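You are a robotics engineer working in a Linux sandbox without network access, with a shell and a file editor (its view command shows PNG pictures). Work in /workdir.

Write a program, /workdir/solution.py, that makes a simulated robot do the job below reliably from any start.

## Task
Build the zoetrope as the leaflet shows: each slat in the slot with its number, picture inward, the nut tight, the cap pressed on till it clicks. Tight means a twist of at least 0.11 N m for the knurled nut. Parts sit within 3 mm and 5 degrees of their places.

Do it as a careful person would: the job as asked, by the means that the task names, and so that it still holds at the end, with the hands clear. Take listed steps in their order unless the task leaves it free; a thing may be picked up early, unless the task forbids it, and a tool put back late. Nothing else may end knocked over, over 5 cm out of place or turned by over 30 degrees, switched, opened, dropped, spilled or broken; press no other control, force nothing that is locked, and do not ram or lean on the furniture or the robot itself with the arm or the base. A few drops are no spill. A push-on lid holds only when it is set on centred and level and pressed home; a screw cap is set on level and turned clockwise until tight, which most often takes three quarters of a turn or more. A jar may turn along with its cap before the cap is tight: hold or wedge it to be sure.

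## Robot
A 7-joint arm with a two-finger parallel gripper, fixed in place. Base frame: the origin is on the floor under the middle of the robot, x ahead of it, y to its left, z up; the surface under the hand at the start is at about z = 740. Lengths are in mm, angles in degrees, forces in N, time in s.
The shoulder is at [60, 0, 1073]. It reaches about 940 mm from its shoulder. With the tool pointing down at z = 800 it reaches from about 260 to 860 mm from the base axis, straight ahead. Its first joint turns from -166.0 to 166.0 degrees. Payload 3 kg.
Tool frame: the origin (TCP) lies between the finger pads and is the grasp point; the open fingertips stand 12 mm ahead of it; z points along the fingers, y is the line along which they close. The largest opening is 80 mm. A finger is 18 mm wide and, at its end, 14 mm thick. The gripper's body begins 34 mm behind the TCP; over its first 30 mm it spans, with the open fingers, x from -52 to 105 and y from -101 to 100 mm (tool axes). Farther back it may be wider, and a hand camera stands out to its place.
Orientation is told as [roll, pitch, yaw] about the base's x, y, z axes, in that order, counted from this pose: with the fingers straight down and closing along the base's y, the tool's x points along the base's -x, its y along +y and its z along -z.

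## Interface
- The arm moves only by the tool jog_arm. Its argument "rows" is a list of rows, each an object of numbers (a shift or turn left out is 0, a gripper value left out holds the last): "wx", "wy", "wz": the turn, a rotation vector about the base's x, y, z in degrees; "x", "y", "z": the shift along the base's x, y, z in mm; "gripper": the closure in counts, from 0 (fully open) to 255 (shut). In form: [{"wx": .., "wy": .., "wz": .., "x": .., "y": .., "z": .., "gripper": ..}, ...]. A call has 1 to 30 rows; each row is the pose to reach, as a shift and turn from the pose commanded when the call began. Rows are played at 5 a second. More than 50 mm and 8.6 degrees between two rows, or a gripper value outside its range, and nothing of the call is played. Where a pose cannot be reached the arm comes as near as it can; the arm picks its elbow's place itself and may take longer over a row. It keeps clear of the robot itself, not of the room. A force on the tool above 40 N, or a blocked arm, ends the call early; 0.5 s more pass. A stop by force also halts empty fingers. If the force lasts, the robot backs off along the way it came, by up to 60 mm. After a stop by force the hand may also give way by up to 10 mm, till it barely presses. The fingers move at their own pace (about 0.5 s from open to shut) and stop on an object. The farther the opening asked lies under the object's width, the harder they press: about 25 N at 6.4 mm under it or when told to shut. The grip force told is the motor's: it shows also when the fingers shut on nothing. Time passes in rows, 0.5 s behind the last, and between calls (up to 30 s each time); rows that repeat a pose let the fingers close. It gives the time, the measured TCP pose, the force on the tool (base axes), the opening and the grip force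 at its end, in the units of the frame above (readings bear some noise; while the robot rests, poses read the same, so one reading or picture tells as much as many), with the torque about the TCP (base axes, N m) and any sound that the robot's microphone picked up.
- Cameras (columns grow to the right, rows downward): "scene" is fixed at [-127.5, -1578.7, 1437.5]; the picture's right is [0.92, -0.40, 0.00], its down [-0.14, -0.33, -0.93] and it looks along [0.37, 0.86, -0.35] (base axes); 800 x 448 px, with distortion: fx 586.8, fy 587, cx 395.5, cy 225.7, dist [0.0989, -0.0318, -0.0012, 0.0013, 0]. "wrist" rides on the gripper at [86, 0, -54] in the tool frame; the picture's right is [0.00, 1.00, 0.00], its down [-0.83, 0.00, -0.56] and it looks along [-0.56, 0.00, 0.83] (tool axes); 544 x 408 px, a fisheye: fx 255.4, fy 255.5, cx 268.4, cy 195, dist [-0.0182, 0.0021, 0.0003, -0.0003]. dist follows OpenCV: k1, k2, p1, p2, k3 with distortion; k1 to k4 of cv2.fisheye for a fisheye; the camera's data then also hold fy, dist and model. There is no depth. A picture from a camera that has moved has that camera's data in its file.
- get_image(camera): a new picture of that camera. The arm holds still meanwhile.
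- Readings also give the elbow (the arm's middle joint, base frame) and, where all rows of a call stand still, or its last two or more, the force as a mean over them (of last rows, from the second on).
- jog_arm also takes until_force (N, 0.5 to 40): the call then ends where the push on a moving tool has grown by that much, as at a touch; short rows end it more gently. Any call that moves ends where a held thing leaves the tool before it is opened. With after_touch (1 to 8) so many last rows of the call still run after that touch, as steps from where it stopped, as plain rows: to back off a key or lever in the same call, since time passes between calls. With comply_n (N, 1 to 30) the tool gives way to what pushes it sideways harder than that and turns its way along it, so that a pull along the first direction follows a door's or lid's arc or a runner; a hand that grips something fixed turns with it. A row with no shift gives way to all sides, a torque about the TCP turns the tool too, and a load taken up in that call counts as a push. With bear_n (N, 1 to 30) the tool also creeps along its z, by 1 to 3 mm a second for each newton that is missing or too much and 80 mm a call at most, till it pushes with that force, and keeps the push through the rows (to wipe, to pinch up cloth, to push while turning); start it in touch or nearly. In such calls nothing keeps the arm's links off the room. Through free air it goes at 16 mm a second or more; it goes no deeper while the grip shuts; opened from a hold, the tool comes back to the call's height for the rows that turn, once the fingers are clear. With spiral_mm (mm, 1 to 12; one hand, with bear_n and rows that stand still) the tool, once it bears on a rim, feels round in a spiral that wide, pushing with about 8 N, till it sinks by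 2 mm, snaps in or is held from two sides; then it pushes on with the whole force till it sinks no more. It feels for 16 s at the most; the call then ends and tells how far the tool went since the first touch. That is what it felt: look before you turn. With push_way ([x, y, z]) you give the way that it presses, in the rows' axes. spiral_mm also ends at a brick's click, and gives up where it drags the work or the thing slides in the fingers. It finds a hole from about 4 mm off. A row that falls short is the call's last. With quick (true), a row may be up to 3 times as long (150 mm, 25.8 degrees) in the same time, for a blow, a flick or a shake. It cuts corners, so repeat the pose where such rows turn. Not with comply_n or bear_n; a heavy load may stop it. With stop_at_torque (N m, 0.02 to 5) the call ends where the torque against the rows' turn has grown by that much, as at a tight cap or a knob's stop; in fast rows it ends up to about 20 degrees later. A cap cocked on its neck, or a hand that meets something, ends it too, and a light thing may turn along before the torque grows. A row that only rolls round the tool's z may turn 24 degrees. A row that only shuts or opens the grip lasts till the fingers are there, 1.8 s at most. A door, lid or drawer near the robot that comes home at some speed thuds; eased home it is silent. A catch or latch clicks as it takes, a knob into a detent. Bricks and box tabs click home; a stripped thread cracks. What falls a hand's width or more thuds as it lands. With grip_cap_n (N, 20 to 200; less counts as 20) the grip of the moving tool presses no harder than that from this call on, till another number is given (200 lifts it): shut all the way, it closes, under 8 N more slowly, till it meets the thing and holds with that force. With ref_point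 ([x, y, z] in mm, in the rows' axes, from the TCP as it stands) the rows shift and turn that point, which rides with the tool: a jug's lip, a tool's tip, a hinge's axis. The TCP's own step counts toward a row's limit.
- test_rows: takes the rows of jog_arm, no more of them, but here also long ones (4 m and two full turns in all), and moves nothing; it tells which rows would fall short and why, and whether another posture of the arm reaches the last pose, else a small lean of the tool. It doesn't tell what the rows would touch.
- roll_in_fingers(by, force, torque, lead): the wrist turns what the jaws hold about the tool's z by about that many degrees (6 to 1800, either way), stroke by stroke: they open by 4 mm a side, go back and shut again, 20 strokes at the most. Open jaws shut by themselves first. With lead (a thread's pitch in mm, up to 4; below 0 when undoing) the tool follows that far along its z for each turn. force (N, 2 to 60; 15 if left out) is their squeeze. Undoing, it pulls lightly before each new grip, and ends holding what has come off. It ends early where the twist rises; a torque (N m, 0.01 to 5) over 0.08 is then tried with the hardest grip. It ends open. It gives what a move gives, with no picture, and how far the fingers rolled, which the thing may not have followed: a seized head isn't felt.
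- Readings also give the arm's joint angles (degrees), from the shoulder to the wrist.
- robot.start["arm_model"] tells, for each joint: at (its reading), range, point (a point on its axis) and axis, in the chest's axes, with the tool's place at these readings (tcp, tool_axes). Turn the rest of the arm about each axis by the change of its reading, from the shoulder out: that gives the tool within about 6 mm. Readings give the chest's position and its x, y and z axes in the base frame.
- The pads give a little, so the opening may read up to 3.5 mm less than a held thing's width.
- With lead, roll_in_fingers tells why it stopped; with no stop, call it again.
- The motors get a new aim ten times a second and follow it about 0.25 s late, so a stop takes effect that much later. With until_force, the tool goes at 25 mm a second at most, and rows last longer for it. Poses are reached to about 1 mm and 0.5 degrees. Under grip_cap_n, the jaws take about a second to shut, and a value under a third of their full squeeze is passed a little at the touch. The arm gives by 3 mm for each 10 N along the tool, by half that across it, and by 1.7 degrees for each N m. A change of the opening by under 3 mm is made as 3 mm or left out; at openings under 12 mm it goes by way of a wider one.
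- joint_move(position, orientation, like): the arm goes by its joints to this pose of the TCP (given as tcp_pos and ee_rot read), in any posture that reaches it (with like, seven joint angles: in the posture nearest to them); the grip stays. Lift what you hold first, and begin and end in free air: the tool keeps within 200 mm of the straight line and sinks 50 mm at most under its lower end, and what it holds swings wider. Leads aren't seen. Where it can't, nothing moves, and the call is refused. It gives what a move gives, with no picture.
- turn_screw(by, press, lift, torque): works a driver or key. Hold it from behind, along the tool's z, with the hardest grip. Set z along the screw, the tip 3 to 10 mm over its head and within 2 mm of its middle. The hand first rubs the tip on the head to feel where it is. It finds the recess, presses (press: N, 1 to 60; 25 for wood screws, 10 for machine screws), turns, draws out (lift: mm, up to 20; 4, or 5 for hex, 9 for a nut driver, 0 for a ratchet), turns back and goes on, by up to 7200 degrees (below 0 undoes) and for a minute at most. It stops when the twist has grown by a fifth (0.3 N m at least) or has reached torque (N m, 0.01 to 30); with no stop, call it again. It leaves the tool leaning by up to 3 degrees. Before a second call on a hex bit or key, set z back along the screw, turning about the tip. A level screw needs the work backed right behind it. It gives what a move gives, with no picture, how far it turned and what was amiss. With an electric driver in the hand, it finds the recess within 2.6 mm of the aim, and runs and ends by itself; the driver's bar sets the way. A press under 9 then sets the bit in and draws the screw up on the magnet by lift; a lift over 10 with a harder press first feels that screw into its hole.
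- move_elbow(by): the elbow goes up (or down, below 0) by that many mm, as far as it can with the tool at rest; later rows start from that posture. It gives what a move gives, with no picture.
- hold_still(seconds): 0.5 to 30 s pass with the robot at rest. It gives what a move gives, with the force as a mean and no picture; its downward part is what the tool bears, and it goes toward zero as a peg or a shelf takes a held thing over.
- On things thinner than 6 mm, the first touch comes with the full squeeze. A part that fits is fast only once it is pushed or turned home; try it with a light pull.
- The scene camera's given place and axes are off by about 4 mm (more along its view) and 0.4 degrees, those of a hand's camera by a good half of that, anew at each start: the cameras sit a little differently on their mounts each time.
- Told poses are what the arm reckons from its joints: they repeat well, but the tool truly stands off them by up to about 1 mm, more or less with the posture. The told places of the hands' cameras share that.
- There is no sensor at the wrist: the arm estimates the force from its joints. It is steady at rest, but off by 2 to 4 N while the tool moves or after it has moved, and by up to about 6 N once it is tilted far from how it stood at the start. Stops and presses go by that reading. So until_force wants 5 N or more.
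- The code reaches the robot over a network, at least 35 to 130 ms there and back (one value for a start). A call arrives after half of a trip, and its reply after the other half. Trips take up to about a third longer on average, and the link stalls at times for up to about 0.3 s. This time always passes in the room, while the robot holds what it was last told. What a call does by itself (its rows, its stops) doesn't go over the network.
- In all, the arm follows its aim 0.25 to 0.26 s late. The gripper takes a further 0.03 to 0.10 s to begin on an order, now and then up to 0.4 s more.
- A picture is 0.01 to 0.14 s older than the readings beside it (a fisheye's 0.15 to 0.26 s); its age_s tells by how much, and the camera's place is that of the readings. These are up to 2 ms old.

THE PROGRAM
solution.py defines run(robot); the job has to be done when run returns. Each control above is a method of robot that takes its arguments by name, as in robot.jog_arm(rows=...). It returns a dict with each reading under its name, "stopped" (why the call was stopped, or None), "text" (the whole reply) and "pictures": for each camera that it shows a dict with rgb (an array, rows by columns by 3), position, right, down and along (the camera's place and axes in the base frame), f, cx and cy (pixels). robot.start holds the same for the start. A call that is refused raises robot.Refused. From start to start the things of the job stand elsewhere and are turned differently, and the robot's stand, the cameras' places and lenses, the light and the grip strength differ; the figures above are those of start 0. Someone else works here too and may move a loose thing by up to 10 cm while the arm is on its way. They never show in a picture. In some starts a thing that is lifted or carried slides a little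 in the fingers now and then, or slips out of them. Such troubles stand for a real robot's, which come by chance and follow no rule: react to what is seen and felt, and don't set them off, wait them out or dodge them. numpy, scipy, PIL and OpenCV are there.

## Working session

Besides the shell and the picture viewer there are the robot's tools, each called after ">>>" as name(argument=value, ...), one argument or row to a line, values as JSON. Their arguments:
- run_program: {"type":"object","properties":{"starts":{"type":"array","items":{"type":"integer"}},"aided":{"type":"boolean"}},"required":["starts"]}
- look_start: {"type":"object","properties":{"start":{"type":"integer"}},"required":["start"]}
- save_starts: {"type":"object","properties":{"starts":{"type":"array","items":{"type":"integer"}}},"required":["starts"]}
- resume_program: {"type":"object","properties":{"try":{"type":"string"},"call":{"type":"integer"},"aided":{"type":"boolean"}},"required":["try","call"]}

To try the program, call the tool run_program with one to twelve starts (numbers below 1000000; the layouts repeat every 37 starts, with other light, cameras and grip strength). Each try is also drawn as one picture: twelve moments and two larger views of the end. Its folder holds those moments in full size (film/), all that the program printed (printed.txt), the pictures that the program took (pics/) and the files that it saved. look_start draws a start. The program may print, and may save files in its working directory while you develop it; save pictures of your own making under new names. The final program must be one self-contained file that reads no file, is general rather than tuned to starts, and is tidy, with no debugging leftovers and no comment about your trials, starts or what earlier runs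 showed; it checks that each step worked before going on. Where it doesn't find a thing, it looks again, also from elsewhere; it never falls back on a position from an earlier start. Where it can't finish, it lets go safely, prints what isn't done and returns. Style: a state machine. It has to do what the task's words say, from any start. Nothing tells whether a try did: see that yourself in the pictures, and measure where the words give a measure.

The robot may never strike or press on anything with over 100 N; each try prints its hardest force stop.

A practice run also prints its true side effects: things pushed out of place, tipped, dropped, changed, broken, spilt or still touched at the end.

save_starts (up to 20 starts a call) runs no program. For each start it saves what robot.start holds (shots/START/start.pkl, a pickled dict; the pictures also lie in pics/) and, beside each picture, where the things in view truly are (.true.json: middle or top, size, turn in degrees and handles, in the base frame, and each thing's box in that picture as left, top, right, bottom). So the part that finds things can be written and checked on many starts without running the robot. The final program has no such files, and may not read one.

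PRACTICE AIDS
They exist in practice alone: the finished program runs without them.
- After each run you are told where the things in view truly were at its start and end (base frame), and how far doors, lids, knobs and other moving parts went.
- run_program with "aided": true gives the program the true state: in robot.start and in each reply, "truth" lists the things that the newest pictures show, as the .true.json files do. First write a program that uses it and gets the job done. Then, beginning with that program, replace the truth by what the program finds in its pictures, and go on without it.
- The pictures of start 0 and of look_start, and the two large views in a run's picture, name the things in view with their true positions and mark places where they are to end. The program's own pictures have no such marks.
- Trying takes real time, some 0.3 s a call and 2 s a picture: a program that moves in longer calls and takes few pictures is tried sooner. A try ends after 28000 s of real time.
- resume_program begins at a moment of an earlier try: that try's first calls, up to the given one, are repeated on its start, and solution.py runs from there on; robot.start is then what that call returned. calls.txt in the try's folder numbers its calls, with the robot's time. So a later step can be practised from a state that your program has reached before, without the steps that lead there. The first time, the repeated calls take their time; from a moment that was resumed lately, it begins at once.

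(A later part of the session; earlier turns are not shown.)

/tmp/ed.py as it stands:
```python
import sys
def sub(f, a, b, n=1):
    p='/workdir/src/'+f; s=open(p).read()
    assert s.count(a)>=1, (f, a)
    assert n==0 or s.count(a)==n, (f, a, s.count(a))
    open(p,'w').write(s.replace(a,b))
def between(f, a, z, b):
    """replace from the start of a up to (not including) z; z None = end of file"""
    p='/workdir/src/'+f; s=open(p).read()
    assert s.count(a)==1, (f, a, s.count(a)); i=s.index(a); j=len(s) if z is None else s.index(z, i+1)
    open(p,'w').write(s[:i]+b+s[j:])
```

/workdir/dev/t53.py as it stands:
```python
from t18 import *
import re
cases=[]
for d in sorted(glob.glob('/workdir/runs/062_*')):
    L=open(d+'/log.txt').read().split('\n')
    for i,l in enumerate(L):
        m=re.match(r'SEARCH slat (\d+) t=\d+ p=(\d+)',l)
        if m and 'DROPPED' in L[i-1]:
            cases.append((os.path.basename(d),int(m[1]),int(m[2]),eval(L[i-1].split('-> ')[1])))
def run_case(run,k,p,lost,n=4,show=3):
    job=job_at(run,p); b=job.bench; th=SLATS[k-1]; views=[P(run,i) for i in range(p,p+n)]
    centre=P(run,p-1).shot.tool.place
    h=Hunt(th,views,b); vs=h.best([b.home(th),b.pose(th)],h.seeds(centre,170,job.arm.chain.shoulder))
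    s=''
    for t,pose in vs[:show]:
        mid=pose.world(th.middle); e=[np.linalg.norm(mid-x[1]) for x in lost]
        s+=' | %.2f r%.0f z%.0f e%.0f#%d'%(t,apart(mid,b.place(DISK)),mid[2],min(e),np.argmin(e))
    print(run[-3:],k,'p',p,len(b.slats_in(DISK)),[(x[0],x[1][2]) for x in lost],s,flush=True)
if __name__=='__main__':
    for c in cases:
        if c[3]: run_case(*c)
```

```bash
cd /workdir; cat src/10_head.py src/15_kit.py
```

```text
"""Builds the zoetrope of the leaflet, guided by the wrist camera and by touch.

Order: column, bearing, disk, collar, nut, cap, slats 1 to 12, hoop.
Lengths are in mm and angles in degrees, in the robot's base frame.
"""
from collections import Counter
from contextlib import nullcontext, suppress
from copy import copy
from dataclasses import dataclass, replace
from enum import Enum, auto
from functools import cached_property, partial
from itertools import islice, product

import cv2
import numpy as np
from scipy.optimize import least_squares, linear_sum_assignment
from scipy.signal import fftconvolve
from scipy.spatial import cKDTree
from scipy.spatial.transform import Rotation


class Setback(Exception):
    """A step did not work out and may be tried again."""


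class Lost(Setback):
    """A thing does not show where it was."""

    def __init__(self, thing):
        super().__init__(f"the {thing.name} is not where it was")
        self.thing = thing


class GiveUp(Exception):
    """The job cannot be finished."""


# ---------------------------------------------------------------- geometry

FRONT, SIDE, UP = np.eye(3)
TOOL_DOWN = np.diag([-1.0, 1.0, -1.0])


def turn(vector):
    return Rotation.from_rotvec(vector, degrees=True).as_matrix()


def turn_between(start, end):
    return Rotation.from_matrix(end @ start.T).as_rotvec(degrees=True)


def angle_between(start, end):
    return float(np.degrees(np.arccos(np.clip(((start * end).sum() - 1) / 2, -1, 1))))


def heading(angle):
    a = np.radians(angle)
    return np.stack([np.cos(a), np.sin(a), np.zeros_like(a, float)], -1)


def bearing_of(vector):
    return float(np.degrees(np.arctan2(vector[1], vector[0])))


def wrap(angle):
    return (angle + 180) % 360 - 180


def unit(vectors):
    return vectors / (np.linalg.norm(vectors, axis=-1, keepdims=True) + 1e-9)


def at(point, z):
    return np.array([point[0], point[1], z], float)


def apart(a, b):
    return float(np.hypot(a[0] - b[0], a[1] - b[1]))


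def ring(radius, z, count=None):
    count = count or int(radius) + 6
    return radius * heading(np.arange(count) * 360 / count) + z * UP


def lattice(xs, ys, zs):
    return np.stack(np.meshgrid(xs, ys, zs), -1).reshape(-1, 3).astype(float)


def tool_axes(yaw, lean=0.0, roll=0.0):
    """The tool pointing down; a positive lean raises its camera side."""
    return Rotation.from_euler("xyz", [roll, lean, yaw], degrees=True).as_matrix() @ TOOL_DOWN


@dataclass(frozen=True, eq=False)
class Pose:
    """A place with three axes, which stand as columns."""
    place: np.ndarray
    axes: np.ndarray

    @property
    def facing(self):
        return bearing_of(self.axes[:, 0])

    @property
    def tilt(self):
        return float(np.degrees(np.arccos(np.clip(self.axes[2, 2], -1, 1))))

    def world(self, points):
        return self.place + points @ self.axes.T

    def local(self, points):
        return (points - self.place) @ self.axes

    def carry(self, other):
        """A pose that is told in this frame, as seen from outside."""
        return replace(other, place=self.world(other.place), axes=self.axes @ other.axes)

    def relate(self, other):
        """A pose as told in this frame."""
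        return replace(other, place=self.local(other.place), axes=self.axes.T @ other.axes)

    def shifted(self, by):
        return replace(self, place=self.place + by)

    def raised(self, by):
        return self.shifted(by * UP)

    def backed(self, by):
        """A pose of the tool, drawn upward between the planes of its pads."""
        return self.shifted(by * unit(UP - self.axes[2, 1] * self.axes[:, 1]))

    def spun(self, by):
        return replace(self, axes=turn(by * UP) @ self.axes)


def upright(place, facing=0.0):
    return Pose(np.array(place, float), turn(facing * UP))


# ---------------------------------------------------------------- the hand

# Boxes in the tool frame, mirrored in y: x from and to, y from and to, z from and to.
HAND = np.array([[-19, 19, 0, 102, -55, -34], [-25, 25, 0, 102, -100, -55], [-31, 31, 0, 104, -158, -100],
                 [-53, 0, 0, 17, -86, -44], [73, 113, 0, 16, -95, -50], [0, 80, 0, 16, -104, -68]], float)
FINGERS = np.array([[-9, 9, 0, 14.5, -5, 12], [-10, 10, 0, 27, -34, -5]], float)
CAMERA = np.array([86, 0, -54.0])


def box_distance(points, boxes):
    outside = np.maximum(np.maximum(boxes[:, 0::2] - points[:, None], points[:, None] - boxes[:, 1::2]), 0)
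    return np.sqrt((outside ** 2).sum(-1).min(initial=1e6))


def box_depth(boxes, axes):
    """How far below the TCP the lowest corner of mirrored boxes lies."""
    x, y, z = -axes[2]
    return ((x * boxes[:, :2]).max(1) + abs(y) * boxes[:, 3] + (z * boxes[:, 4:]).max(1)).max()


def cylinder_distance(points, origin, axis, start, end, radius):
    """The least distance of points from a cylinder that reaches from start to end along an axis."""
    along = (points - origin) @ axis
    off = np.linalg.norm(points - origin - along[:, None] * axis, axis=1)
    return np.hypot(np.maximum(off - radius, 0), along - np.clip(along, start, end)).min(initial=1e3)


@dataclass(frozen=True, eq=False)
class Grip(Pose):
    """A pose of the tool with its opening, the width it will shut on, and how much it is disliked.

    With a true grip a thing can go straight to its place in the zoetrope.
    """
    opening: float = 80.0
    width: float = 0.0
    cost: float = 0.0
    true: bool = False

    @property
    def fingers(self):
        return FINGERS + np.array([0, 0, 1, 1, 0, 0]) * self.opening / 2

    @classmethod
    def poke(cls, point, yaw, lean=0.0):
        """The shut fingers with their lowest edge on a point."""
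        axes = tool_axes(yaw, lean)
        return cls(point - axes @ [-9 * np.sign(lean), 0, 12], axes, 0, 0, abs(lean))

    def holding(self, tool):
        """The pose of a thing that the tool holds with this grip, which is told in the thing's frame."""
        axes = tool.axes @ self.axes.T
        return Pose(tool.place - axes @ self.place, axes)

    def dearer(self, by):
        return replace(self, cost=self.cost + by)

    def over(self, level):
        """The same grip, raised where its fingertips would touch a level."""
        return self.raised(max(0.0, level + 1.2 + box_depth(self.fingers, self.axes) - self.place[2]))


# ---------------------------------------------------------------- the kit
#
# Each thing has its own frame, with z up from the middle of its underside and x to its front. In that frame it tells
#   points:  points on its surface, to keep clear of;
#   outline: points on its edges, their tangents, and which of them show from an eye;
#   skin:    patches of its surface, as points, normals as long as their areas, and paints (see paint_evidence);
#   rests:   the turns from upright with which it may be laid on the bench, the best first;
#   tips:    the tilts from those at which it may be let go;
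#   flips:   the half turns about its middle that leave its outline as it is;
#   stances: the tilts at which it comes to rest on a level, if it is round;
#   grips:   the ways to take hold of it;
#   rise:    how far the hand has to go straight up from there.

def join(*pieces):
    return tuple(np.concatenate(column) for column in zip(*pieces))


def circle_edge(radius, z, count, shows=True):
    return ring(radius, z, count), np.cross(UP, ring(1, 0, count)), np.broadcast_to(shows, count)


def line_edge(points, tangent, shows=True):
    return points, np.broadcast_to(tangent, points.shape), np.broadcast_to(shows, len(points))


def wall_view(eye, radius, z, count):
    """How squarely the eye looks at a round wall, at each point of a ring on it."""
    return (unit(eye - ring(radius, z, count)) * ring(1, 0, count)).sum(1)


def wall_edges(eye, radius, low, high):
    """The two lines along which a round wall turns away from the eye."""
    distance = max(radius, np.hypot(*eye[:2]))
    graze, heights = np.degrees(np.arccos(radius / distance)), lattice(0, 0, np.arange(low + 2, high - 1, 2))
    return join(*(line_edge(radius * heading(bearing_of(eye) + by) + heights, UP, abs(eye[2] - low) < 4 * distance)
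                  for by in (graze, -graze)))


def patches(points, normals, area, paint=0):
    return points, np.broadcast_to(normals * area / len(points), points.shape), np.full(len(points), paint)


def wall_patches(radius, low, high):
    return join(*(patches(ring(radius, z, 14), ring(1, 0, 14), 2 * np.pi * radius * (high - low) / 3)
                  for z in np.interp([0.1, 0.5, 0.9], [0, 1], [low, high])))


def posed(outline, *poses):
    """The outline of things that stand at these poses within a frame."""
    def together(eye):
        pieces = (outline(pose.local(eye)) for pose in poses)
        return join(*((pose.world(points), tangents @ pose.axes.T, shows)
                      for pose, (points, tangents, shows) in zip(poses, pieces)))
    return together


class Thing:
    name = ""
    slots = ()
    rests = flips = (0 * UP,)
    stances = ()
    tips = (0, 12, -12, 24, -24)
    rise = 45

    @cached_property
    def box(self):
        return np.stack([self.points.min(0), self.points.max(0)], 1).reshape(1, 6)

    @cached_property
    def middle(self):
        return self.box[0, 5] / 2 * UP

    @cached_property
    def straight(self):
        """The grips from straight above."""
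        return [grip for grip in self.grips if grip.cost == 0]

    def lying(self, spot, axes):
        """Its pose with these axes, its middle over a spot, and its lowest point as high as that."""
        return Pose(spot - at(axes @ self.middle, (self.points @ axes[2]).min()), axes)


class Round(Thing):
    """A small turned part with a hole through it, which is the same either way up."""
    rests = flips = (0 * UP, 180 * SIDE)
    tips = tuple(range(-36, 37, 6))
    stances = (0, 90)
    slides = True

    def __init__(self, name, tint, radius, height, hole, grip, bevel=0.1):
        self.name, self.tint = name, tint
        self.radius, self.height, self.hole, self.grip, self.bevel = radius, height, hole, grip, bevel

    @cached_property
    def points(self):
        return np.concatenate([ring(r, z) for r in (3, self.radius) for z in (0, self.height)])

    def rim(self, eye, radius, z, up):
        """The edge of a face that looks up or down."""
        return circle_edge(radius - self.bevel, z, 40, (wall_view(eye, radius, z, 40) > 0) | (up * (eye[2] - z) > 0))

    def bore(self, eye):
        return join(circle_edge(self.hole, self.height, 20, eye[2] > self.height),
                    circle_edge(self.hole, 0, 20, eye[2] < 0))

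    def outline(self, eye):
        r, h = self.radius, self.height
        return join(self.rim(eye, r, 0, -1), self.rim(eye, r, h, 1), wall_edges(eye, r, 0, h), self.bore(eye))

    @cached_property
    def skin(self):
        r, h = self.radius, self.height
        return join(wall_patches(r, 0, h), *(patches(ring(0.75 * r, z, 14), up * UP, np.pi * r * r)
                                             for z, up in ((0, -1), (h, 1))))

    @cached_property
    def grips(self):
        """Straight from above; leaning or off its middle, to reach farther; or from any side, to stand it up again."""
        width, slip = 2 * self.radius, min(6.5, self.height / 2 - 1)
        grips = []
        for yaw, lean, off in product(np.arange(0, 360, 7.5), (0, 10, -10, 16, -18, 20, 24, 28, 32, 36, 44),
                                      (0, slip, -slip)):
            straight = lean == 0 and off == 0
            true = straight or self.slides
            grips.append(Grip(off * heading(yaw) + self.grip * UP, tool_axes(yaw, lean), width + 14, width,
                              15 * (not straight) + 30 * (not true) + abs(lean) + 2 * abs(off), true))
        grips += [Grip(slip * heading(yaw) + (self.grip + 4.5) * UP, tool_axes(yaw, 30), width + 14, width, 130)
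                  for yaw in np.arange(0, 360, 3.75)]
        for yaw, lean in product(range(0, 360, 15), range(-180, 180, 3)):
            tilt = min(abs(wrap(lean + rest[1] - 12)) for rest in self.rests)
            grips.append(Grip(self.middle, tool_axes(yaw, lean), width + 14, width, 150 + 6 * max(tilt - 36, 0)))
        return grips


class Fastener(Round):
    """A part for the spindle's tip, which has to be the right way up; from its head it is first laid on its side."""
    rests = flips = Thing.flips
    tips = (*Round.tips, 90, -90, 96, -96, 102, -102, 108, -108, 180)
    stances = (0, 90, 180)
    slides = False


class Nut(Fastener):
    """A knurled disc with a boss under it."""
    stances = (*Fastener.stances, 42)
    BOSS, NECK, UNDERSIDE = 7, 4, 6.5

    def outline(self, eye):
        r, low, high = self.radius, self.UNDERSIDE, self.height
        points, tangents, shows = join(self.rim(eye, self.BOSS, 0, -1), wall_edges(eye, self.BOSS, 0, self.NECK))
        passing = points + (eye - points) * ((low - points[:, 2:]) / (eye[2] - points[:, 2:] + 1e-9))
        boss = points, tangents, shows & ((eye[2] < low) | (np.hypot(*passing.T[:2]) > r))
        return join(self.rim(eye, r, low, -1), self.rim(eye, r, high, 1), wall_edges(eye, r, low, high), boss,
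                    self.bore(eye))

    @cached_property
    def skin(self):
        r, low = self.radius, self.UNDERSIDE
        return join(wall_patches(r, low, self.height), patches(ring(0.75 * r, self.height, 14), UP, np.pi * r * r),
                    patches(ring(0.75 * r, low, 14), -UP, np.pi * r * r), wall_patches(self.BOSS, 0, low))


class Cap(Fastener):
    """A short tube under a dome."""

    def outline(self, eye):
        r, centre = self.radius, (self.height - self.radius) * UP
        sight = unit(eye - centre)
        side = unit(np.cross(UP, sight))
        round_it = ring(1, 0, 40) @ np.array([side, np.cross(sight, side), sight])
        dome = centre + r * round_it, np.cross(sight, round_it), round_it[:, 2] > -0.01
        return join(self.rim(eye, r, 0, -1), wall_edges(eye, r, 0, centre[2]),
                    circle_edge(self.hole, 0, 20, eye[2] < 0), dome)

    @cached_property
    def skin(self):
        r, wall = self.radius, self.height - self.radius
        domes = (ring(np.sqrt(1 - z * z), z, 14) for z in (0.17, 0.5, 0.87))
        return join(wall_patches(r, 0, wall), patches(ring(0.75 * r, 0, 14), -UP, np.pi * r * r),
                    *(patches(r * dome + wall * UP, dome, 2 * np.pi * r * r / 3) for dome in domes))


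class Disk(Round):
    """The drum's slotted floor with its hub; its x points to slot 1."""
    rests = flips = Thing.flips
    tips, stances = Thing.tips, Thing.stances
    RADIUS, FLOOR, RIM, SLOTS = 100.5, 6.2, 14.7, 87.9

    @cached_property
    def points(self):
        return np.concatenate([ring(r, z) for r, z in ((self.RADIUS, 0), (self.RADIUS, self.RIM), (91, self.RIM),
                                                       (82, self.RIM), (self.radius, self.height), (self.radius, 12))])

    @cached_property
    def slots(self):
        return [upright(self.SLOTS * heading(out) + self.FLOOR * UP, out + 180) for out in range(0, -360, -30)]

    def floor(self, eye, turned, filled):
        """Points along twelve rays on its floor, and which are hidden by neither the hub nor a filled slot's slat."""
        angle, radius = (m.ravel() for m in np.meshgrid(turned - 30 * np.arange(12), np.arange(34, 76, 4.0)))
        points = radius[:, None] * heading(angle) + self.FLOOR * UP
        sight = (eye - points) / np.linalg.norm((eye - points)[:, :2], axis=1, keepdims=True)
        to_axis = -(points * sight)[:, :2].sum(1)
        miss = radius ** 2 - to_axis ** 2
        hidden = (to_axis > 0) & (miss < self.radius ** 2) & (to_axis * sight[:, 2] < 75)
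        wall = points + (to_axis + np.sqrt(self.SLOTS ** 2 - miss))[:, None] * sight
        for slot in filled:
            _, side, up = slot.local(wall).T
            hidden |= (wall[:, :2] @ slot.place[:2] > 0) & (abs(side) < 24) & (up < Slat.HEIGHT + 4)
        return points, heading(angle), ~hidden

    def outline(self, eye, filled=()):
        """The dark lines between the sectors of its floor."""
        return self.floor(eye, 15, filled)


class Foot(Thing):
    name = "foot"
    RADIUS, EDGE, TOP, SHOULDER, SPINDLE = 67, 8.3, 22, 112, 137
    points = np.concatenate([ring(RADIUS, EDGE), ring(45, 15), ring(22, TOP),
                             *(ring(4, z) for z in range(SPINDLE, TOP, -8))])

    def outline(self, eye):
        return circle_edge(self.RADIUS, self.EDGE, 120, wall_view(eye, self.RADIUS, self.EDGE, 120) < 0)


class Hoop(Thing):
    name, tint = "hoop", "red"
    rise = 80
    INNER, OUTER, SKIRT, HEIGHT = 83.4, 98.2, 98.5, 14
    points = np.concatenate([ring(INNER, HEIGHT), ring(91, HEIGHT), ring(SKIRT, HEIGHT), ring(SKIRT, 0)])
    skin = join(patches(ring(86, HEIGHT, 24), UP, 4200), patches(ring(96, HEIGHT, 24), UP, 4200),
                patches(ring(SKIRT, 6, 24), ring(1, 0, 24), 8700))

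    def outline(self, eye):
        wall_shows = wall_view(eye, self.OUTER, self.HEIGHT, 90) > -0.1 * unit(eye)[2]
        far = -wall_view(eye, self.INNER, self.HEIGHT, 90)
        return join(circle_edge(self.OUTER, self.HEIGHT, 90, ~wall_shows), circle_edge(self.SKIRT, 0, 90, wall_shows),
                    circle_edge(self.INNER, self.HEIGHT, 90, (far < 0.1) | (far > 0.8)),
                    circle_edge(self.SKIRT - 1, 0, 90, far > 0.85))

    @cached_property
    def grips(self):
        width = self.OUTER - self.INNER
        return [Grip((self.INNER + width / 2) * heading(out) + 17 * UP, tool_axes(out + 90 * side, lean), 34, width,
                     2 * abs(lean), True) for out, side, lean in product(range(0, 360, 15), (1, -1), (0, 20))]


class Slat(Thing):
    """A picture slat: black, with a white panel on its front that bears a ball of its own hue."""
    rests = (90 * SIDE, -90 * SIDE, 90 * FRONT, -90 * FRONT, 0 * UP)
    flips = (0 * UP, 180 * FRONT, 180 * SIDE, 180 * UP)
    rise = 110
    WIDTH, THICK, HEIGHT, PANEL_BOTTOM, PANEL_TOP = 41, 5, 96, 22, 65.5
    HUES = np.array([2, 16, 32, 50, 80, 127, 169, 194, 228, 268, 306, 341])
    points = lattice([-THICK / 2, THICK / 2], np.linspace(-WIDTH / 2, WIDTH / 2, 7), np.linspace(0, HEIGHT, 11))

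    def __init__(self, number):
        self.number, self.name, self.hue = number, f"slat {number}", self.HUES[number - 1]
        self.ball = np.array([self.THICK / 2, 0, 32.5 + 21.7 * np.sin(np.pi * (number - 1) / 12)])

    @cached_property
    def skin(self):
        """Its front, its back with a small pale numeral near the foot, and its rims."""
        x, y, across = self.THICK / 2, self.WIDTH / 2, [-16, -6, 6, 16]
        return join(patches(lattice(x, across, [4, 10, 92]), FRONT, 850),
                    patches(lattice(x, [-16, 16], [70, 77, 85]), FRONT, 500),
                    patches(lattice(x, [-14, 14], [26, 35, 44, 53, 61]), FRONT, 900, paint=1),
                    patches(lattice(x, [-14, 0, 14], 17), FRONT, 300, paint=2),
                    patches(self.ball + lattice(0, [-4, 4], [-4, 4]), FRONT, 900, paint=2),
                    patches(lattice(-x, [-16, 16], np.arange(4, 93, 11)), -FRONT, 2200),
                    patches(lattice(-x, 0, [4, 48, 72, 92]), -FRONT, 1200),
                    patches(lattice(-x, [-2, 2], [21, 24, 27]), -FRONT, 300, paint=1),
                    *(patches(lattice(0, side * y, [4, 33, 63, 92]), side * SIDE, 300) for side in (1, -1)),
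                    *(patches(lattice(0, [-16, 16], z), up * UP, 130) for z, up in ((0, -1), (self.HEIGHT, 1))))

    def outline(self, eye):
        """The edges of its box that part a face in sight from a hidden one."""
        half, pieces = np.array([self.THICK, self.WIDTH, self.HEIGHT]) / 2, []
        for along, count in enumerate((3, 7, 10)):
            run, others = np.eye(3)[along], np.delete(np.eye(3), along, 0)
            for signs in product((1, -1), repeat=2):
                faces = signs * (others @ (eye - self.middle)) > others @ half
                points = self.middle + half * (signs @ others + np.linspace(-1, 1, count + 2)[1:-1, None] * run)
                pieces.append(line_edge(points, run, faces.sum() == 1))
        return join(*pieces)

    @classmethod
    def head(cls, eye):
        """The outline of its black head while it stands."""
        across, down, back = np.arange(-16, 17, 4), cls.HEIGHT - np.arange(3, 28, 4), -np.sign(eye[0]) * cls.THICK / 2
        sides = (line_edge(lattice(back if side * eye[1] > cls.WIDTH / 2 else -back, side * cls.WIDTH / 2, down), UP)
                 for side in (1, -1))
        return join(line_edge(lattice(back, across, cls.HEIGHT), SIDE),
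                    line_edge(lattice(cls.THICK / 2, across, cls.PANEL_TOP), SIDE, eye[0] > 30), *sides)

    @cached_property
    def grips(self):
        """By its faces, leaning in its plane; or, for when it has fallen, by its edges from the front or the back."""
        leans, depths = (0, 8, -8, 16, -16, 22, -22, 30, 38, 45, -45, -60, 89), ((8, 0), (4, 4), (-3, 60))
        faces = [Grip(np.array([0, off, self.HEIGHT - depth]), tool_axes(90 * side, lean), 22, self.THICK,
                      abs(lean) + 30 * (abs(lean) > 22) + abs(off) + cost, True)
                 for side, lean, off, (depth, cost) in product((1, -1), leans, (0, 10, -10), depths)]
        edges = [Grip(height * UP - 9 * tool_axes(yaw, lean)[:, 2], tool_axes(yaw, lean), self.WIDTH + 18, self.WIDTH,
                      60 + abs(height - 68) / 2 + abs(abs(lean) - 50) / 4)
                 for yaw, lean, height in product((0, 180), (-48, -56, -68, -89, 72, 89, -115), (68, 82, 90, 48, 28, 6))]
        return faces + edges

    @cached_property
    def pinches(self):
        """Grips on its very top, which may lean across it, with the opening that just cages it."""
        poses = ((tool_axes(90 * side, 0, roll), np.radians(roll))
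                 for side, roll in product((1, -1), (0, 10, -10, 20, -20, 28, -28)))
        return [Grip((self.HEIGHT - 3) * UP - 8 * axes[:, 2], axes, 24, 6.2 * np.cos(roll) + 6 * abs(np.sin(roll)),
                     2 * abs(np.degrees(roll))) for axes, roll in poses]


class Rack(Thing):
    name = "rack"
    FLOOR, RIM = 6, 19
    points = lattice(np.linspace(-28, 28, 5), np.linspace(-160, 160, 41), RIM)
    slots = [upright(place) for place in lattice(0, np.arange(-130, 131, 52), FLOOR)]


class Leaflet(Thing):
    """The leaflet on its easel; its frame stands in the middle of its lower edge."""
    name = "leaflet"
    WIDTH = 420
    points = np.concatenate([*(lattice(-z / np.sqrt(3), np.linspace(-210, 210, 54), z) for z in range(0, 271, 10)),
                             lattice(np.arange(-195, 0, 15), np.linspace(-210, 210, 28), 3)])


COLUMN = Round("column", "brown", 18, 36, 4.1, grip=26, bevel=0.9)
BEARING = Round("bearing", "grey", 15, 10, 3.9, grip=13.5)
DISK = Disk("disk", "brown", 16, 34, 3.8, grip=28)
COLLAR = Round("collar", "grey", 12, 9, 4.0, grip=13.5)
NUT = Nut("nut", "brass", 14, 14, 3.1, grip=13.5, bevel=0.3)
CAP = Cap("cap", "red", 9, 18, 3.0, grip=16)
FOOT, HOOP, LEAFLET, RACKS = Foot(), Hoop(), Leaflet(), (Rack(), Rack())
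STACK = (COLUMN, BEARING, DISK, COLLAR, NUT, CAP)
SLATS = tuple(Slat(number) for number in range(1, 13))
ORDER = (*STACK, *SLATS, HOOP)

# Each thing's place in the zoetrope: what carries it, and its pose on that.
HOMES = {**{part: (FOOT, upright(z * UP)) for part, z in zip(STACK, (22, 58, 68, 102, 113, 128))},
         **{slat: (DISK, slot) for slat, slot in zip(SLATS, DISK.slots)},
         HOOP: (DISK, upright((Disk.FLOOR + Slat.HEIGHT + 3 - Hoop.HEIGHT) * UP))}
```

```bash
cd /workdir; cat src/75_pilot.py src/80_plan.py src/85_hand.py
```

```text
# ---------------------------------------------------------------- moving clear of things

class Pilot:
    """Chooses poses that the arm reaches with room to spare, and takes it there over the top of things.

    Its load is the thing in the hand with the grip on it, told in that thing's frame.
    """

    def __init__(self, arm, bench):
        self.arm, self.chain, self.bench = arm, arm.chain, bench
        self.load = None

    def room(self, grip, solids):
        """The hand's least distance from the bench and these points; the fingers may come nearer."""
        local = grip.local(solids[np.abs(solids - grip.place).max(1) < 220])
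        local[:, 1] = abs(local[:, 1])
        return min(box_distance(local, HAND), 3 * box_distance(local, grip.fingers),
                   grip.place[2] - box_depth(HAND, grip.axes) - self.bench.table)

    def link_room(self, joints, solids):
        """The least distance of the wrist and the forearm from these points."""
        tool, points, pivots = self.chain.forward(joints)
        wrist = points[5]
        near = solids[solids[:, 2] > min(wrist[2], tool.place[2] + 100) - 100]
        return min(cylinder_distance(near, tool.place, tool.axes[:, 2], -290, -105, 45),
                   cylinder_distance(near, wrist, pivots[5], -50, 135, 52),
                   cylinder_distance(near, wrist + 80 * pivots[5], pivots[4], -180, 0, 50),
                   cylinder_distance(near, wrist, pivots[4], -400, -100, 60),
                   wrist[2] - 70 - self.bench.table)

    def reaches(self, poses, solids=np.zeros((1, 3))):
        for pose in poses:
            joints = self.chain.solve(pose)
            if joints is None or self.link_room(joints, solids) < 5:
                return False
        return True

    def choose(self, grips, without=(), rises=(0,), least=4, accept=lambda grip: True):
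        """The least disliked grip that has room and is in reach at all these rises; None if there is none."""
        solids, best = self.bench.solids(without), None
        for grip in sorted(grips, key=lambda grip: grip.cost):
            if best and grip.cost >= best.cost:
                break
            way = [grip.backed(rise) for rise in rises]
            if not all(map(self.chain.spans, way)):
                continue
            room = min(self.room(pose, solids) for pose in (*way, way[0].backed(45), way[0].backed(90)))
            grip = grip.dearer(max(25 - room, 0) ** 2 / 8)
            if room > least and (not best or grip.cost < best.cost) and self.reaches(way, solids) and accept(grip):
                best = grip
        return best

    def within_reach(self, pose):
        """The nearest pose at this height and azimuth that the arm reaches, spun a little if need be; else None."""
        inward = heading(self.chain.azimuth(pose.place)) * np.sign(550 - apart(pose.place, self.chain.shoulder))
        changes = sorted(product(range(0, 200, 10), (0, 5, -5, 15, -15)), key=lambda by: by[0] + 3 * abs(by[1]))
        poses = (pose.shifted(by * inward).spun(spin) for by, spin in changes)
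        return next((pose for pose in poses if self.chain.solve(pose) is not None), None)

    def aloft(self, pose):
        """The nearest pose within reach that is above everything; None if there is none."""
        return self.within_reach(pose.raised(max(0.0, self.clear_height(pose) - pose.place[2])))

    def _climb(self, pose, height):
        """Poses from here up to a height, straight above it as far as the arm's reach allows."""
        way = [pose]
        for z in np.linspace(pose.place[2], height, int(np.ceil((height - pose.place[2]) / 30)) + 1)[1:]:
            way.append(self.within_reach(way[-1].raised(z - way[-1].place[2])))
            if way[-1] is None:
                return None
        return way

    def clear_height(self, tool):
        """The TCP's height at which the fingers and the load pass over everything but the leaflet."""
        drop = 14.0
        if self.load:
            thing, grip = self.load
            drop = max(drop, tool.place[2] - grip.holding(tool).world(thing.points)[:, 2].min())
        return self.bench.tallest() + drop + 16

    def _swing_is_clear(self, start, end, solids):
        for joints in np.linspace(start, end, int(np.abs(end - start).max() / 4) + 2):
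            tool = self.chain.forward(joints)[0]
            room = min(self.room(Grip(tool.place, tool.axes), solids), self.link_room(joints, solids))
            if self.load:
                thing, grip = self.load
                room = min(room, box_distance(grip.holding(tool).local(solids), thing.box))
            if room < 12:
                return False
        return True

    def _route(self, goal):
        """The way up, the joints to swing through and the way down."""
        arm, solids = self.arm, self.bench.solids()
        solids = solids[solids[:, 2] > self.bench.table + 60]
        lowest = max(self.clear_height(arm.aim), self.clear_height(goal), arm.aim.place[2], goal.place[2])
        for height, via in product(np.arange(lowest, max(1100, lowest + 50), 40), (False, True)):
            up, down = self._climb(arm.aim, height), self._climb(goal, height)
            end = self.chain.solve(down[-1]) if up and down else None
            if end is None:
                continue
            start = self.chain.solve(up[-1], arm.joints)
            stops = [arm.joints if start is None else start, end]
            if via:
                middle = (stops[0] + end) / 2
                stops.insert(1, np.r_[middle[0], -15, 0, 130, 0, 60, middle[6]])
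            if all(self._swing_is_clear(a, b, solids) for a, b in zip(stops, stops[1:])):
                return up, stops, down[::-1]
        raise Setback("there is no clear way to the next pose")

    def travel(self, goal):
        """Goes up, swings across and comes down to a grip; empty fingers take its opening on the way."""
        arm = self.arm
        up, stops, down = self._route(goal)
        arm.through(up[1:])
        if not self.load and abs(arm.gap - goal.opening) > 3:
            arm.fingers(goal.opening, 1)
        legs = [joints for a, b in zip(stops, stops[1:])
                for joints in np.linspace(a, b, int(abs(b[0] - a[0]) / 60) + 2)[1:]]
        for joints in legs[:-1]:
            arm.swing_to(self.chain.forward(joints)[0], joints)
        arm.swing_to(down[0], legs[-1])
        arm.through(down[1:])


# ---------------------------------------------------------------- thinking ahead

YAWS = np.arange(0, 360, 15.0)


def from_above(grip):
    return grip.axes[2, 2] < -0.52 and abs(grip.axes[2, 1]) < 0.48


class Planner:
    """Works out where to take hold and where to put things, on the bench as it is or as it will be."""

    def __init__(self, arm, bench):
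        self.arm, self.bench, self.pilot = arm, bench, Pilot(arm, bench)

    def on(self, bench):
        return Planner(self.arm, bench)

    def best(self, grips, without, rises, **demands):
        """The best of some grips, with a small liking for those that turn the hand least."""
        grips = [grip.dearer(angle_between(self.arm.aim.axes, grip.axes) / 60) for grip in grips if from_above(grip)]
        return self.pilot.choose(grips, without, rises, **demands)

    def grip(self, thing, grips=None, **demands):
        """The best grip on a thing where it is; fingers that shut along a slope are disliked."""
        pose = self.bench.pose(thing)
        ground = max(self.bench.table, pose.world(thing.points)[:, 2].min())
        grips = [pose.carry(grip).over(ground) for grip in (thing.grips if grips is None else grips)]
        return self.best([grip.dearer(400 * abs(grip.axes[2, 1])) for grip in grips], (thing,), (0, thing.rise),
                         **demands)

    def true_grip(self, thing, **demands):
        return self.grip(thing, [grip for grip in thing.grips if grip.true], **demands)

    def is_handy(self, thing):
        """Whether there will be a good grip on a thing when its turn has come; a slat may be taken before that."""
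        return self.on(self.bench.before(SLATS[0] if thing in SLATS else thing)).true_grip(thing, least=7) is not None

    def gets_cramped(self, slat):
        """Whether a slat had better go to another slot of a rack now, before the drum's wall grows up beside it."""
        later = self.on(self.bench.before(slat)).true_grip(slat, least=7)
        if later and later.cost < 50:
            return False
        grip = self.suited_grip(slat, (grip for grip in slat.grips if grip.true), self.free_slot)
        return grip is not None and (later is None or grip.cost < later.cost - 25)

    def fits_home(self, slat, grip):
        """Whether it is a slat's turn, and it can go into its slot with this grip as the drum stands."""
        at_home = self.bench.home(slat).carry(grip)
        return slat is self.bench.next and bool(self.pilot.choose([at_home], (slat,), (0, 25)))

    def suited_grip(self, slat, grips, suits):
        """The best of some grips on a slat that passes a test, to which it is told in the slat's frame."""
        pose = self.bench.pose(slat)
        return self.grip(slat, grips, accept=lambda grip: suits(slat, pose.relate(grip)))

    def direct_grip(self, slat):
        return self.suited_grip(slat, (grip for grip in slat.grips if grip.true), self.fits_home)

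    def passing_grip(self, slat):
        """A grip with which a slat can be stood in some slot, or else be laid down in another way."""
        return self.suited_grip(slat, filter(from_above, slat.grips), self.free_slot) or self.grip(slat)

    def easy_slats(self, facings):
        """For each facing of the drum, how many of the next slats could go in without turning it."""
        bench, counts = self.bench, np.zeros(len(facings), int)
        for count, slat in enumerate(slat for slat in bench.left if slat in SLATS and bench.knows(slat)):
            sides = ([grip for grip in slat.grips if grip.true and side * grip.axes[0, 1] > 0] for side in (1, -1))
            grips = [bench.pose(slat).relate(grip) for grip in map(partial(self.grip, slat), sides) if grip]
            for i in np.flatnonzero(counts == count):
                slots = [upright(bench.home(DISK).place, facings[i] + by).carry(HOMES[slat][1]) for by in (-5, 5)]
                counts[i] += any(self.pilot.reaches(slot.carry(grip) for slot in slots)
                                 for grip in grips or slat.straight)
        return counts

    def walled_in(self, facing):
        """How many slats would have no straight grip once the first three stand in a drum that faces this way."""
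        bench = self.bench.before(SLATS[3]).imagined(DISK, upright(self.bench.place(FOOT), facing))
        return sum(not self.on(bench).grip(slat, slat.straight, least=7) for slat in SLATS[3:])

    def over_spindle(self, part, grip):
        """The tool's pose that holds a part over the spindle's tip; the disk is turned to suit its slats."""
        tip = self.bench.pose(FOOT).world((Foot.SPINDLE + 14) * UP)
        grips = [replace(upright(tip, yaw).carry(grip), cost=0) for yaw in YAWS]
        if part is DISK:
            costs = 8 * (12 - self.easy_slats(YAWS)) + [50 * self.walled_in(facing) for facing in YAWS]
        else:
            costs = [abs(wrap(grip.facing - self.arm.chain.azimuth(tip) - 225)) / 10 for grip in grips]
        return self.best(map(Grip.dearer, grips, costs), (FOOT, *STACK), (0, -65 if part.slides else -20))

    def free_spot(self, thing, grip):
        """The tool's pose that puts a thing on the bench where there will be a good grip on it.

        It is held as it rests, or else tipped so little, or so little above the bench, that it settles that way.
        """
        bench = self.bench
        space = bench.clearances() - np.abs(thing.points - thing.middle).max()
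        costs = np.linalg.norm(bench.free_spots - self.arm.aim.place, axis=1) + 20 * np.clip(60 - space, 0, None)

        def is_roomy(spot):
            return self.on(bench.before(thing).imagined(thing, upright(spot))).grip(thing, thing.straight, least=14)

        def leaves_handy(down):
            later = self.on(bench.imagined(thing, grip.holding(down)))
            return thing not in SLATS or later.grip(thing, filter(from_above, thing.grips), least=7)

        spots = [bench.free_spots[i] for i in np.argsort(costs) if space[i] > 15]
        spots = list(islice(filter(is_roomy, spots[::3]), 12))
        ways = product(range(len(thing.rests)), thing.tips, (0, 4))
        for order, tip, gap in sorted(ways, key=lambda way: 4.5 * way[0] + abs(way[1]) + way[2]):
            way = thing.lying(gap * UP, turn(thing.rests[order]) @ turn(tip * grip.axes[:, 1])).carry(grip)
            if not from_above(way) or way.place[2] < 2 + box_depth(HAND, way.axes):
                continue
            for spot in spots:
                downs = (upright(spot, yaw).carry(replace(way, cost=0)) for yaw in YAWS)
                down = self.best(downs, (), (0, 45), least=2, accept=leaves_handy)
                if down:
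                    return down
        return None

    def free_slot(self, slat, grip):
        """The holder and the slot for a slat held with this grip: its own, or one that it can be taken from again."""
        bench = self.bench
        if self.fits_home(slat, grip):
            return HOMES[slat]
        for holder in (DISK, *RACKS) if slat is bench.next else RACKS:
            for slot in bench.free_slots(holder):
                pose = bench.pose(holder).carry(slot)
                if (self.pilot.choose([pose.carry(grip)], (slat,), (0, 40), least=7)
                        and self.on(bench.imagined(slat, pose).before(slat)).grip(slat, slat.straight, least=7)):
                    return holder, slot
        return None

    def drum_turn(self, turns):
        """The first of these turns that can be made by a slat in the drum, with that slat and its grip."""
        drum = self.bench.pose(DISK)
        for by, slat in product(turns, self.bench.slats_in(DISK)[::-1]):
            arc = [drum.spun(angle) for angle in np.linspace(0, by, int(abs(by) / 10) + 2)]
            grip = self.grip(slat, slat.straight,
                             accept=lambda grip: self.pilot.reaches(pose.carry(drum.relate(grip)) for pose in arc))
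            if grip:
                return by, slat, grip
        return None

    def in_the_way(self, thing):
        """The few slats that have to leave the drum before a thing can be gripped; none if that does not help."""
        pose = self.bench.pose(thing)
        bench = self.bench.imagined(thing, pose)
        seated = sorted(bench.slats_in(DISK), key=lambda slat: -apart(bench.place(slat), pose.world(thing.middle)))
        bench.away.update(seated)
        if not self.on(bench).grip(thing):
            return []
        for slat in seated:
            bench.away.remove(slat)
            if not self.on(bench).grip(thing):
                bench.away.add(slat)
        return [slat for slat in seated[::-1] if slat in bench.away]

    def slides(self, thing):
        """The ways, as rows of shifts, along which a thing can slide to where it can be gripped; the shortest first."""
        bench, pose = self.bench, self.bench.pose(thing)
        points, solids = pose.world(thing.points), bench.solids((thing,))
        low, inside = cKDTree(solids[solids[:, 2] < bench.table + 30, :2]), cKDTree(bench.free_spots[:, :2])

        def crowding(shift):
            return np.maximum(10 - low.query((points + shift)[:, :2])[0], 0).sum()

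        def outside(shift):
            return inside.query((pose.world(thing.middle) + shift)[:2])[0]

        grips = [grip for grip in thing.grips if from_above(pose.carry(grip))]
        ways, reached, farthest = [[0 * UP]], {(0, 0, 0)}, outside(0) + 20
        for way in ways:
            moved, crowded = self.on(bench.imagined(thing, pose.shifted(way[-1]))), crowding(way[-1])
            if len(way) > 2 and not crowded and moved.grip(thing, grips[::len(grips) // 100 + 1], least=14):
                yield way
            for shift in way[-1] + lattice([0, 14, -14], [0, 14, -14], 0) * (len(way) < 18):
                if tuple(shift) not in reached and crowding(shift) <= crowded and outside(shift) < farthest:
                    reached.add(tuple(shift))
                    ways.append([*way, shift])

    def drag(self, thing):
        """The way of the shut fingers that press on a thing and slide it, as a whole or its first half for now."""
        pose = self.bench.pose(thing)
        points = pose.world(thing.points)
        tops = (at(spot, points[np.hypot(*(points - spot).T[:2]) < 15, 2].max())
                for spot in pose.world(thing.middle * [[1], [0.4], [1.6]]))
        pokes = (Grip.poke(top, yaw, lean).dearer(apart(top, pose.world(thing.middle)))
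                 for top, yaw, lean in product(tops, YAWS, (0, 15, -15, 30, -30, 45)))
        pokes = [poke for poke in pokes if self.pilot.choose([poke], (thing,), (0, 30))]
        ways = list(islice(self.slides(thing), 0, 24, 3)) if pokes else []
        for way in ways + [way[:len(way) // 2 + 1] for way in ways]:
            poke = self.best(pokes, (thing,), (0,), accept=lambda poke: all(
                self.pilot.choose([poke.shifted(shift)], (thing,)) for shift in way[::-1]))
            if poke:
                return [poke.shifted(shift) for shift in way]
        return None

    def rack_shift(self, thing, dragged):
        """A short drag of a rack that makes a thing handy, with the slat and the grip to drag it by."""
        bench = self.bench
        racks = [rack for rack in RACKS if apart(bench.place(rack), bench.place(thing)) < 290]
        for length, rack, direction in product((16, 24, 32, 42), racks, range(0, 360, 30)):
            by, slats = length * heading(direction) - dragged[rack], bench.slats_in(rack)
            after = self.on(bench.imagined(rack, bench.pose(rack).shifted(by)))
            if not (self.has_way(rack, by) and (after.is_handy(thing) if thing in SLATS else after.grip(thing, least=6))
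                    and all(map(after.is_handy, slats))):
                continue
            for slat in sorted(slats, key=lambda slat: apart(bench.place(slat), bench.place(rack))):
                grip = self.grip(slat, slat.straight, least=7,
                                 accept=lambda grip: after.pilot.choose([grip.shifted(by)], (slat,), (0, 45)))
                if grip:
                    return by, slat, grip
        return None

    def has_way(self, rack, by):
        """Whether a rack with its slats can slide so far without meeting anything, now or later."""
        bench, load = self.bench, (rack, *self.bench.slats_in(rack))
        others = cKDTree(np.r_[bench.solids(load), bench.before(HOOP).solids(load)])
        points = np.concatenate([bench.pose(thing).world(thing.points) for thing in load])
        gaps = [others.query(points + share * by)[0].min() for share in (0, 0.33, 0.67, 1)]
        return min(gaps) > min(gaps[0] - 1, 6)


# ---------------------------------------------------------------- holding and letting go

# Where to try again, along the thing's x and y, when it lands on a rim. The second try is sure to land on it.
HOLE_SEARCH = [(0, 0), (4.5, 0), (1.3, 0), (-1.3, 0), (0, 1.3), (0, -1.3), (2.6, 0), (-2.6, 0)]
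SLOT_SEARCH = [(0, 0), (-4.5, 0), (0, 1.8), (0, -1.8), (1.5, 0), (-1.5, 0)]
# The same for a slat that is held by its edges, which is centred along the slot but may have swung across it.
CROSS_SEARCH = [(0, 0), (-4.5, 0), (1.1, 0), (-1.1, 0), (2.2, 0), (-2.2, 0), (3.3, 0), (-3.3, 0), (0, 1.5), (0, -1.5)]
# The same for a part that is on the spindle's thin tip already and lands on the shoulder below.
SHOULDER_SEARCH = [(0, 0), (0.8, 0), (-0.8, 0), (0, 0.8), (0, -0.8), (1.1, 1.1), (-1.1, -1.1), (1.1, -1.1), (-1.1, 1.1)]


class Hand:
    """Takes hold of things, feels them into their holes, and lets them go."""

    def __init__(self, arm, bench, pilot):
        self.arm, self.bench, self.pilot = arm, bench, pilot

    @property
    def thing(self):
        return self.pilot.load and self.pilot.load[0]

    @property
    def grip(self):
        return self.pilot.load[1]

    @property
    def pose(self):
        """The pose that is commanded for the thing in the hand."""
        return self.grip.holding(self.arm.aim)

    def holds(self):
        return bool(self.pilot.load) and self.arm.gap > self.grip.width - max(2.5, self.grip.width / 6)

    def check_hold(self):
        if not self.holds():
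            raise Setback("the fingers hold nothing")

    def reach_for(self, grip):
        """Goes down to a grip from above it, feeling for anything in the way; the last few mm may be given up."""
        arm = self.arm
        arm.line(grip.backed(max(20, arm.aim.place[2] - grip.place[2])), grip.opening)
        if arm.feel(grip, 12, step=5):
            short = arm.tool.place[2] - grip.place[2]
            if short > 4:
                raise Setback("the fingers met something on their way down")
            grip = grip.backed(max(0, short) + 1)
        arm.line(grip, rest=1)

    def close_on(self, grip):
        self.reach_for(grip)
        self.arm.fingers(0)
        if not -max(2.5, grip.width / 6) < self.arm.gap - grip.width < 2.5:
            raise Setback(f"the fingers shut to {self.arm.gap:.1f} mm instead of {grip.width:.1f} mm")

    def take(self, thing, pose, grip):
        self.close_on(grip)
        miss = grip.local(self.arm.tool.place) * [1, 0, 1]
        self.pilot.load = thing, pose.relate(replace(grip, place=grip.world(miss)))
        self.bench.lose(thing)

    def draw_out(self):
        self.arm.line(self.arm.aim.backed(24), step=8)
        self.check_hold()

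    def bring(self, pose, **pace):
        """Moves what is held straight to a pose."""
        self.arm.line(pose.carry(self.grip), **pace)

    def sink(self, mouth, depth, force):
        """Lowers what is held through a pose; tells how far below that it gets, up to a depth."""
        self.bring(mouth.raised(self.pose.place[2] - mouth.place[2]), step=3, swing=2, rest=2)
        met = self.arm.feel(mouth.raised(-depth).carry(self.grip), force)
        self.check_hold()
        return mouth.place[2] - self.grip.holding(self.arm.tool).place[2] if met else depth

    def feel_in(self, mouth, depth, enough, force, shifts):
        """Lowers what is held into a slot or onto the spindle; tells whether it went to this depth at the first go.

        Where it lands on the rim, it tries a little to the sides. A thing that has slid down in the fingers lands
        early each time, so a try also counts as in, or is made again, where it sinks by enough more than another.
        """
        tries, sinks = [mouth.shifted(mouth.axes @ [*shift, 0]) for shift in shifts], {}
        while tries:
            over = tries.pop(0)
            sinks[over] = self.sink(over, depth, force)
            if sinks[over] > min(0, *sinks.values()) + enough:
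                return list(sinks.values()) == [depth]
            self.arm.lift(15, step=5)
            best = max(sinks, key=sinks.get)
            if sinks[best] > sinks[over] + enough:
                tries.insert(0, best)
        raise Setback(f"the {self.thing.name} does not go in")

    def wring(self, twist):
        """Turns the shut fingers clockwise, step by step; tells whether that comes to take such a twist."""
        arm = self.arm
        arm.settle()
        slack, twists = arm.moment[2], []
        for _ in range(8):
            arm.line(arm.aim.spun(-2.5), rest=2)
            arm.settle()
            twists.append(arm.moment[2] - slack)
            if len(twists) > 3 and np.mean(twists[-3:]) > twist:
                return True
        return False

    def release(self, opening, rise, rows=3, step=8.0):
        self.arm.fingers(opening, rows)
        self.pilot.load = None
        self.arm.line(self.arm.aim.backed(rise), step=step)

    def release_slat(self):
        """Opens just enough to let go, so that the fingers keep the slat upright while it settles."""
        self.release(self.grip.width + 3.5, 24, rows=8, step=6)
```

```bash
cd /workdir; cat dev/ed.py; cat src/20_view.py; cd dev; (time timeout 550 python t53.py) 2>&1 | cut -c1-200
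```

```text
import sys
def sub(f, a, b, n=1):
    p='/workdir/src/'+f.replace('.py','')+'.py'; s=open(p).read()
    assert s.count(a)>=1, (f, a)
    assert n==0 or s.count(a)==n, (f, a, s.count(a))
    open(p,'w').write(s.replace(a,b))
def between(f, a, z, b):
    """replace from the start of a up to (not including) z; z None = end of file"""
    p='/workdir/src/'+f.replace('.py','')+'.py'; s=open(p).read()
    assert s.count(a)==1, (f, a, s.count(a)); i=s.index(a); j=len(s) if z is None else s.index(z, i+1)
    open(p,'w').write(s[:i]+b+s[j:])
# ---------------------------------------------------------------- pictures

@dataclass
class Shot:
    """A picture of the wrist camera, with the tool's pose and opening."""
    picture: dict
    tool: Pose
    gap: float


class View:
    """A shot with the camera's errors taken out: its mount's shift and turn, and a bias of its told place."""

    def __init__(self, shot, errors):
        picture = shot.picture
        axes = np.stack([picture["right"], picture["down"], picture["along"]], 1)
        self.shot = shot
        self.origin = np.asarray(picture["position"], float) + axes @ errors[:3] - errors[6:9]
        self.axes = axes @ turn(errors[3:6])
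        self.focal = np.array([picture["f"], picture["fy"]])
        self.middle = np.array([picture["cx"], picture["cy"]])

    @cached_property
    def rgb(self):
        return self.shot.picture["rgb"].astype(np.float32)

    def _stretch(self, angle):
        k, s = self.shot.picture["dist"], angle * angle
        return 1 + s * (k[0] + s * (k[1] + s * (k[2] + s * k[3])))

    def pixels(self, points):
        local = (np.asarray(points, float) - self.origin) @ self.axes
        off = np.hypot(local[..., 0], local[..., 1]) + 1e-9
        angle = np.arctan2(off, local[..., 2])
        return self.middle + self.focal * local[..., :2] * (angle * self._stretch(angle) / off)[..., None]

    def rays(self, pixels):
        flat = (np.asarray(pixels, float) - self.middle) / self.focal
        bent = np.hypot(flat[..., 0], flat[..., 1]) + 1e-12
        angle = bent
        for _ in range(5):
            angle = bent / self._stretch(angle)
        local = np.concatenate([flat * (np.sin(angle) / bent)[..., None], np.cos(angle)[..., None]], -1)
        return local @ self.axes.T

    def behind_hand(self, points):
        """Which points the palm or a finger hides."""
        eye = self.shot.tool.local(self.origin)
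        x, y, z = np.moveaxis((points - self.origin) @ self.shot.tool.axes, -1, 0)
        front = (eye[0] - 9) / np.maximum(-x, 1e-6)
        back = np.minimum(front * (eye[0] + 9) / (eye[0] - 9), 1)
        depth, half = eye[2] + front * z, self.shot.gap / 2
        finger = ((depth < 14) & (abs(eye[1] + back * y) > half - 1.5 + 5 * (eye[2] + back * z < -7))
                  & (abs(eye[1] + front * y) < half + 17 + 0.75 * np.clip(-2 - depth, 0, 18)))
        return (front < 1) & (finger | (depth < -29))

    def sample(self, points, image=None):
        """The colours at these points, and which of them are in sight."""
        pixels = self.pixels(points)
        grid = pixels.astype(np.float32).reshape(-1, pixels.shape[-2], 2)
        image = self.rgb if image is None else image
        values = cv2.remap(image, grid, None, cv2.INTER_LINEAR, borderMode=cv2.BORDER_REPLICATE)
        shown = ((pixels > 1) & (pixels < np.array(image.shape[1::-1]) - 2)).all(-1)
        shown &= np.linalg.norm((pixels - self.middle) / self.focal, axis=-1) < 1.05
        return values.reshape(pixels.shape[:-1] + image.shape[2:]), shown & ~self.behind_hand(points)


def level_grid(centre, z, half, step):
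    """Points of a level square; rows run along x and columns along y."""
    ticks = np.arange(-round(half / step), round(half / step) + 1) * step
    x, y = np.meshgrid(centre[0] + ticks, centre[1] + ticks, indexing="ij")
    return np.stack([x, y, np.full_like(x, z, float)], -1)


def blur(image, sigma):
    return cv2.GaussianBlur(image, (0, 0), sigma)


185 8 p 84 7 [('r=39', 816.0)]  | 0.39 r67 z788 e47#0 | 0.38 r55 z812 e16#0 | 0.33 r52 z811 e32#0
185 10 p 136 8 [('r=39', 816.0), ('r=64', 854.0)]  | 0.42 r52 z813 e51#1 | 0.42 r61 z788 e57#0 | 0.38 r64 z800 e68#1
193 5 p 55 4 [('r=48', 823.0)]  | 0.68 r48 z822 e1#0 | 0.67 r48 z822 e1#0 | 0.67 r48 z822 e1#0
193 7 p 96 5 [('r=97', 742.0), ('r=178', 742.0)]  | 0.86 r178 z741 e1#1 | 0.86 r178 z741 e1#1 | 0.34 r73 z814 e98#0
193 10 p 170 8 [('r=96', 742.0), ('r=120', 742.0)]  | 0.68 r120 z741 e1#1 | 0.38 r70 z813 e103#1 | 0.36 r72 z815 e103#0
194 2 p 59 1 [('r=39', 816.0)]  | 0.67 r40 z815 e1#0 | 0.66 r40 z815 e1#0 | 0.66 r40 z815 e1#0
194 6 p 79 4 [('r=40', 816.0), ('r=118', 754.0)]  | 0.29 r124 z768 e16#1 | 0.24 r50 z802 e21#0 | 0.21 r55 z749 e91#0
194 10 p 104 7 [('r=40', 816.0), ('r=118', 754.0), ('r=82', 861.0)]  | 0.27 r59 z784 e41#0 | 0.27 r34 z765 e52#0 | 0.24 r51 z804 e19#0
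196 4 p 56 3 [('r=54', 823.0)]  | 0.49 r55 z818 e6#0 | 0.45 r57 z814 e10#0 | 0.25 r58 z821 e47#0
196 9 p 195 8 [('r=51', 834.0)]  | 0.36 r64 z801 e38#0 | 0.33 r64 z797 e42#0 | 0.32 r86 z765 e150#0
196 12 p 245 10 [('r=51', 834.0), ('r=53', 823.0)]  | 0.36 r54 z777 e58#0 | 0.33 r30 z807 e41#1 | 0.30 r56 z819 e6#1
197 2 p 46 1 [('r=147', 742.0)]  | 0.61 r147 z741 e2#0 | 0.28 r45 z807 e202#0 | 0.26 r46 z805 e202#0
197 8 p 116 7 [('r=41', 816.0)]  | 0.66 r41 z816 e0#0 | 0.64 r41 z816 e0#0 | 0.36 r43 z809 e81#0
197 10 p 130 8 [('r=41', 816.0), ('r=41', 820.0)]  | 0.33 r75 z762 e118#1 | 0.30 r58 z784 e68#1 | 0.29 r37 z802 e27#1
198 3 p 49 2 [('r=120', 742.0)]  | 0.54 r120 z741 e1#0 | 0.53 r120 z741 e1#0 | 0.28 r43 z806 e173#0
198 9 p 75 7 [('r=120', 742.0), ('r=46', 822.0)]  | 0.41 r48 z821 e2#1 | 0.27 r44 z806 e89#1 | 0.26 r63 z797 e31#1
198 12 p 92 9 [('r=120', 742.0), ('r=52', 823.0), ('r=54', 823.0)]  | 0.29 r65 z820 e39#2 | 0.29 r54 z820 e46#1 | 0.28 r43 z780 e61#2

real	1m17.185s
user	1m23.924s
sys	0m1.906s
```

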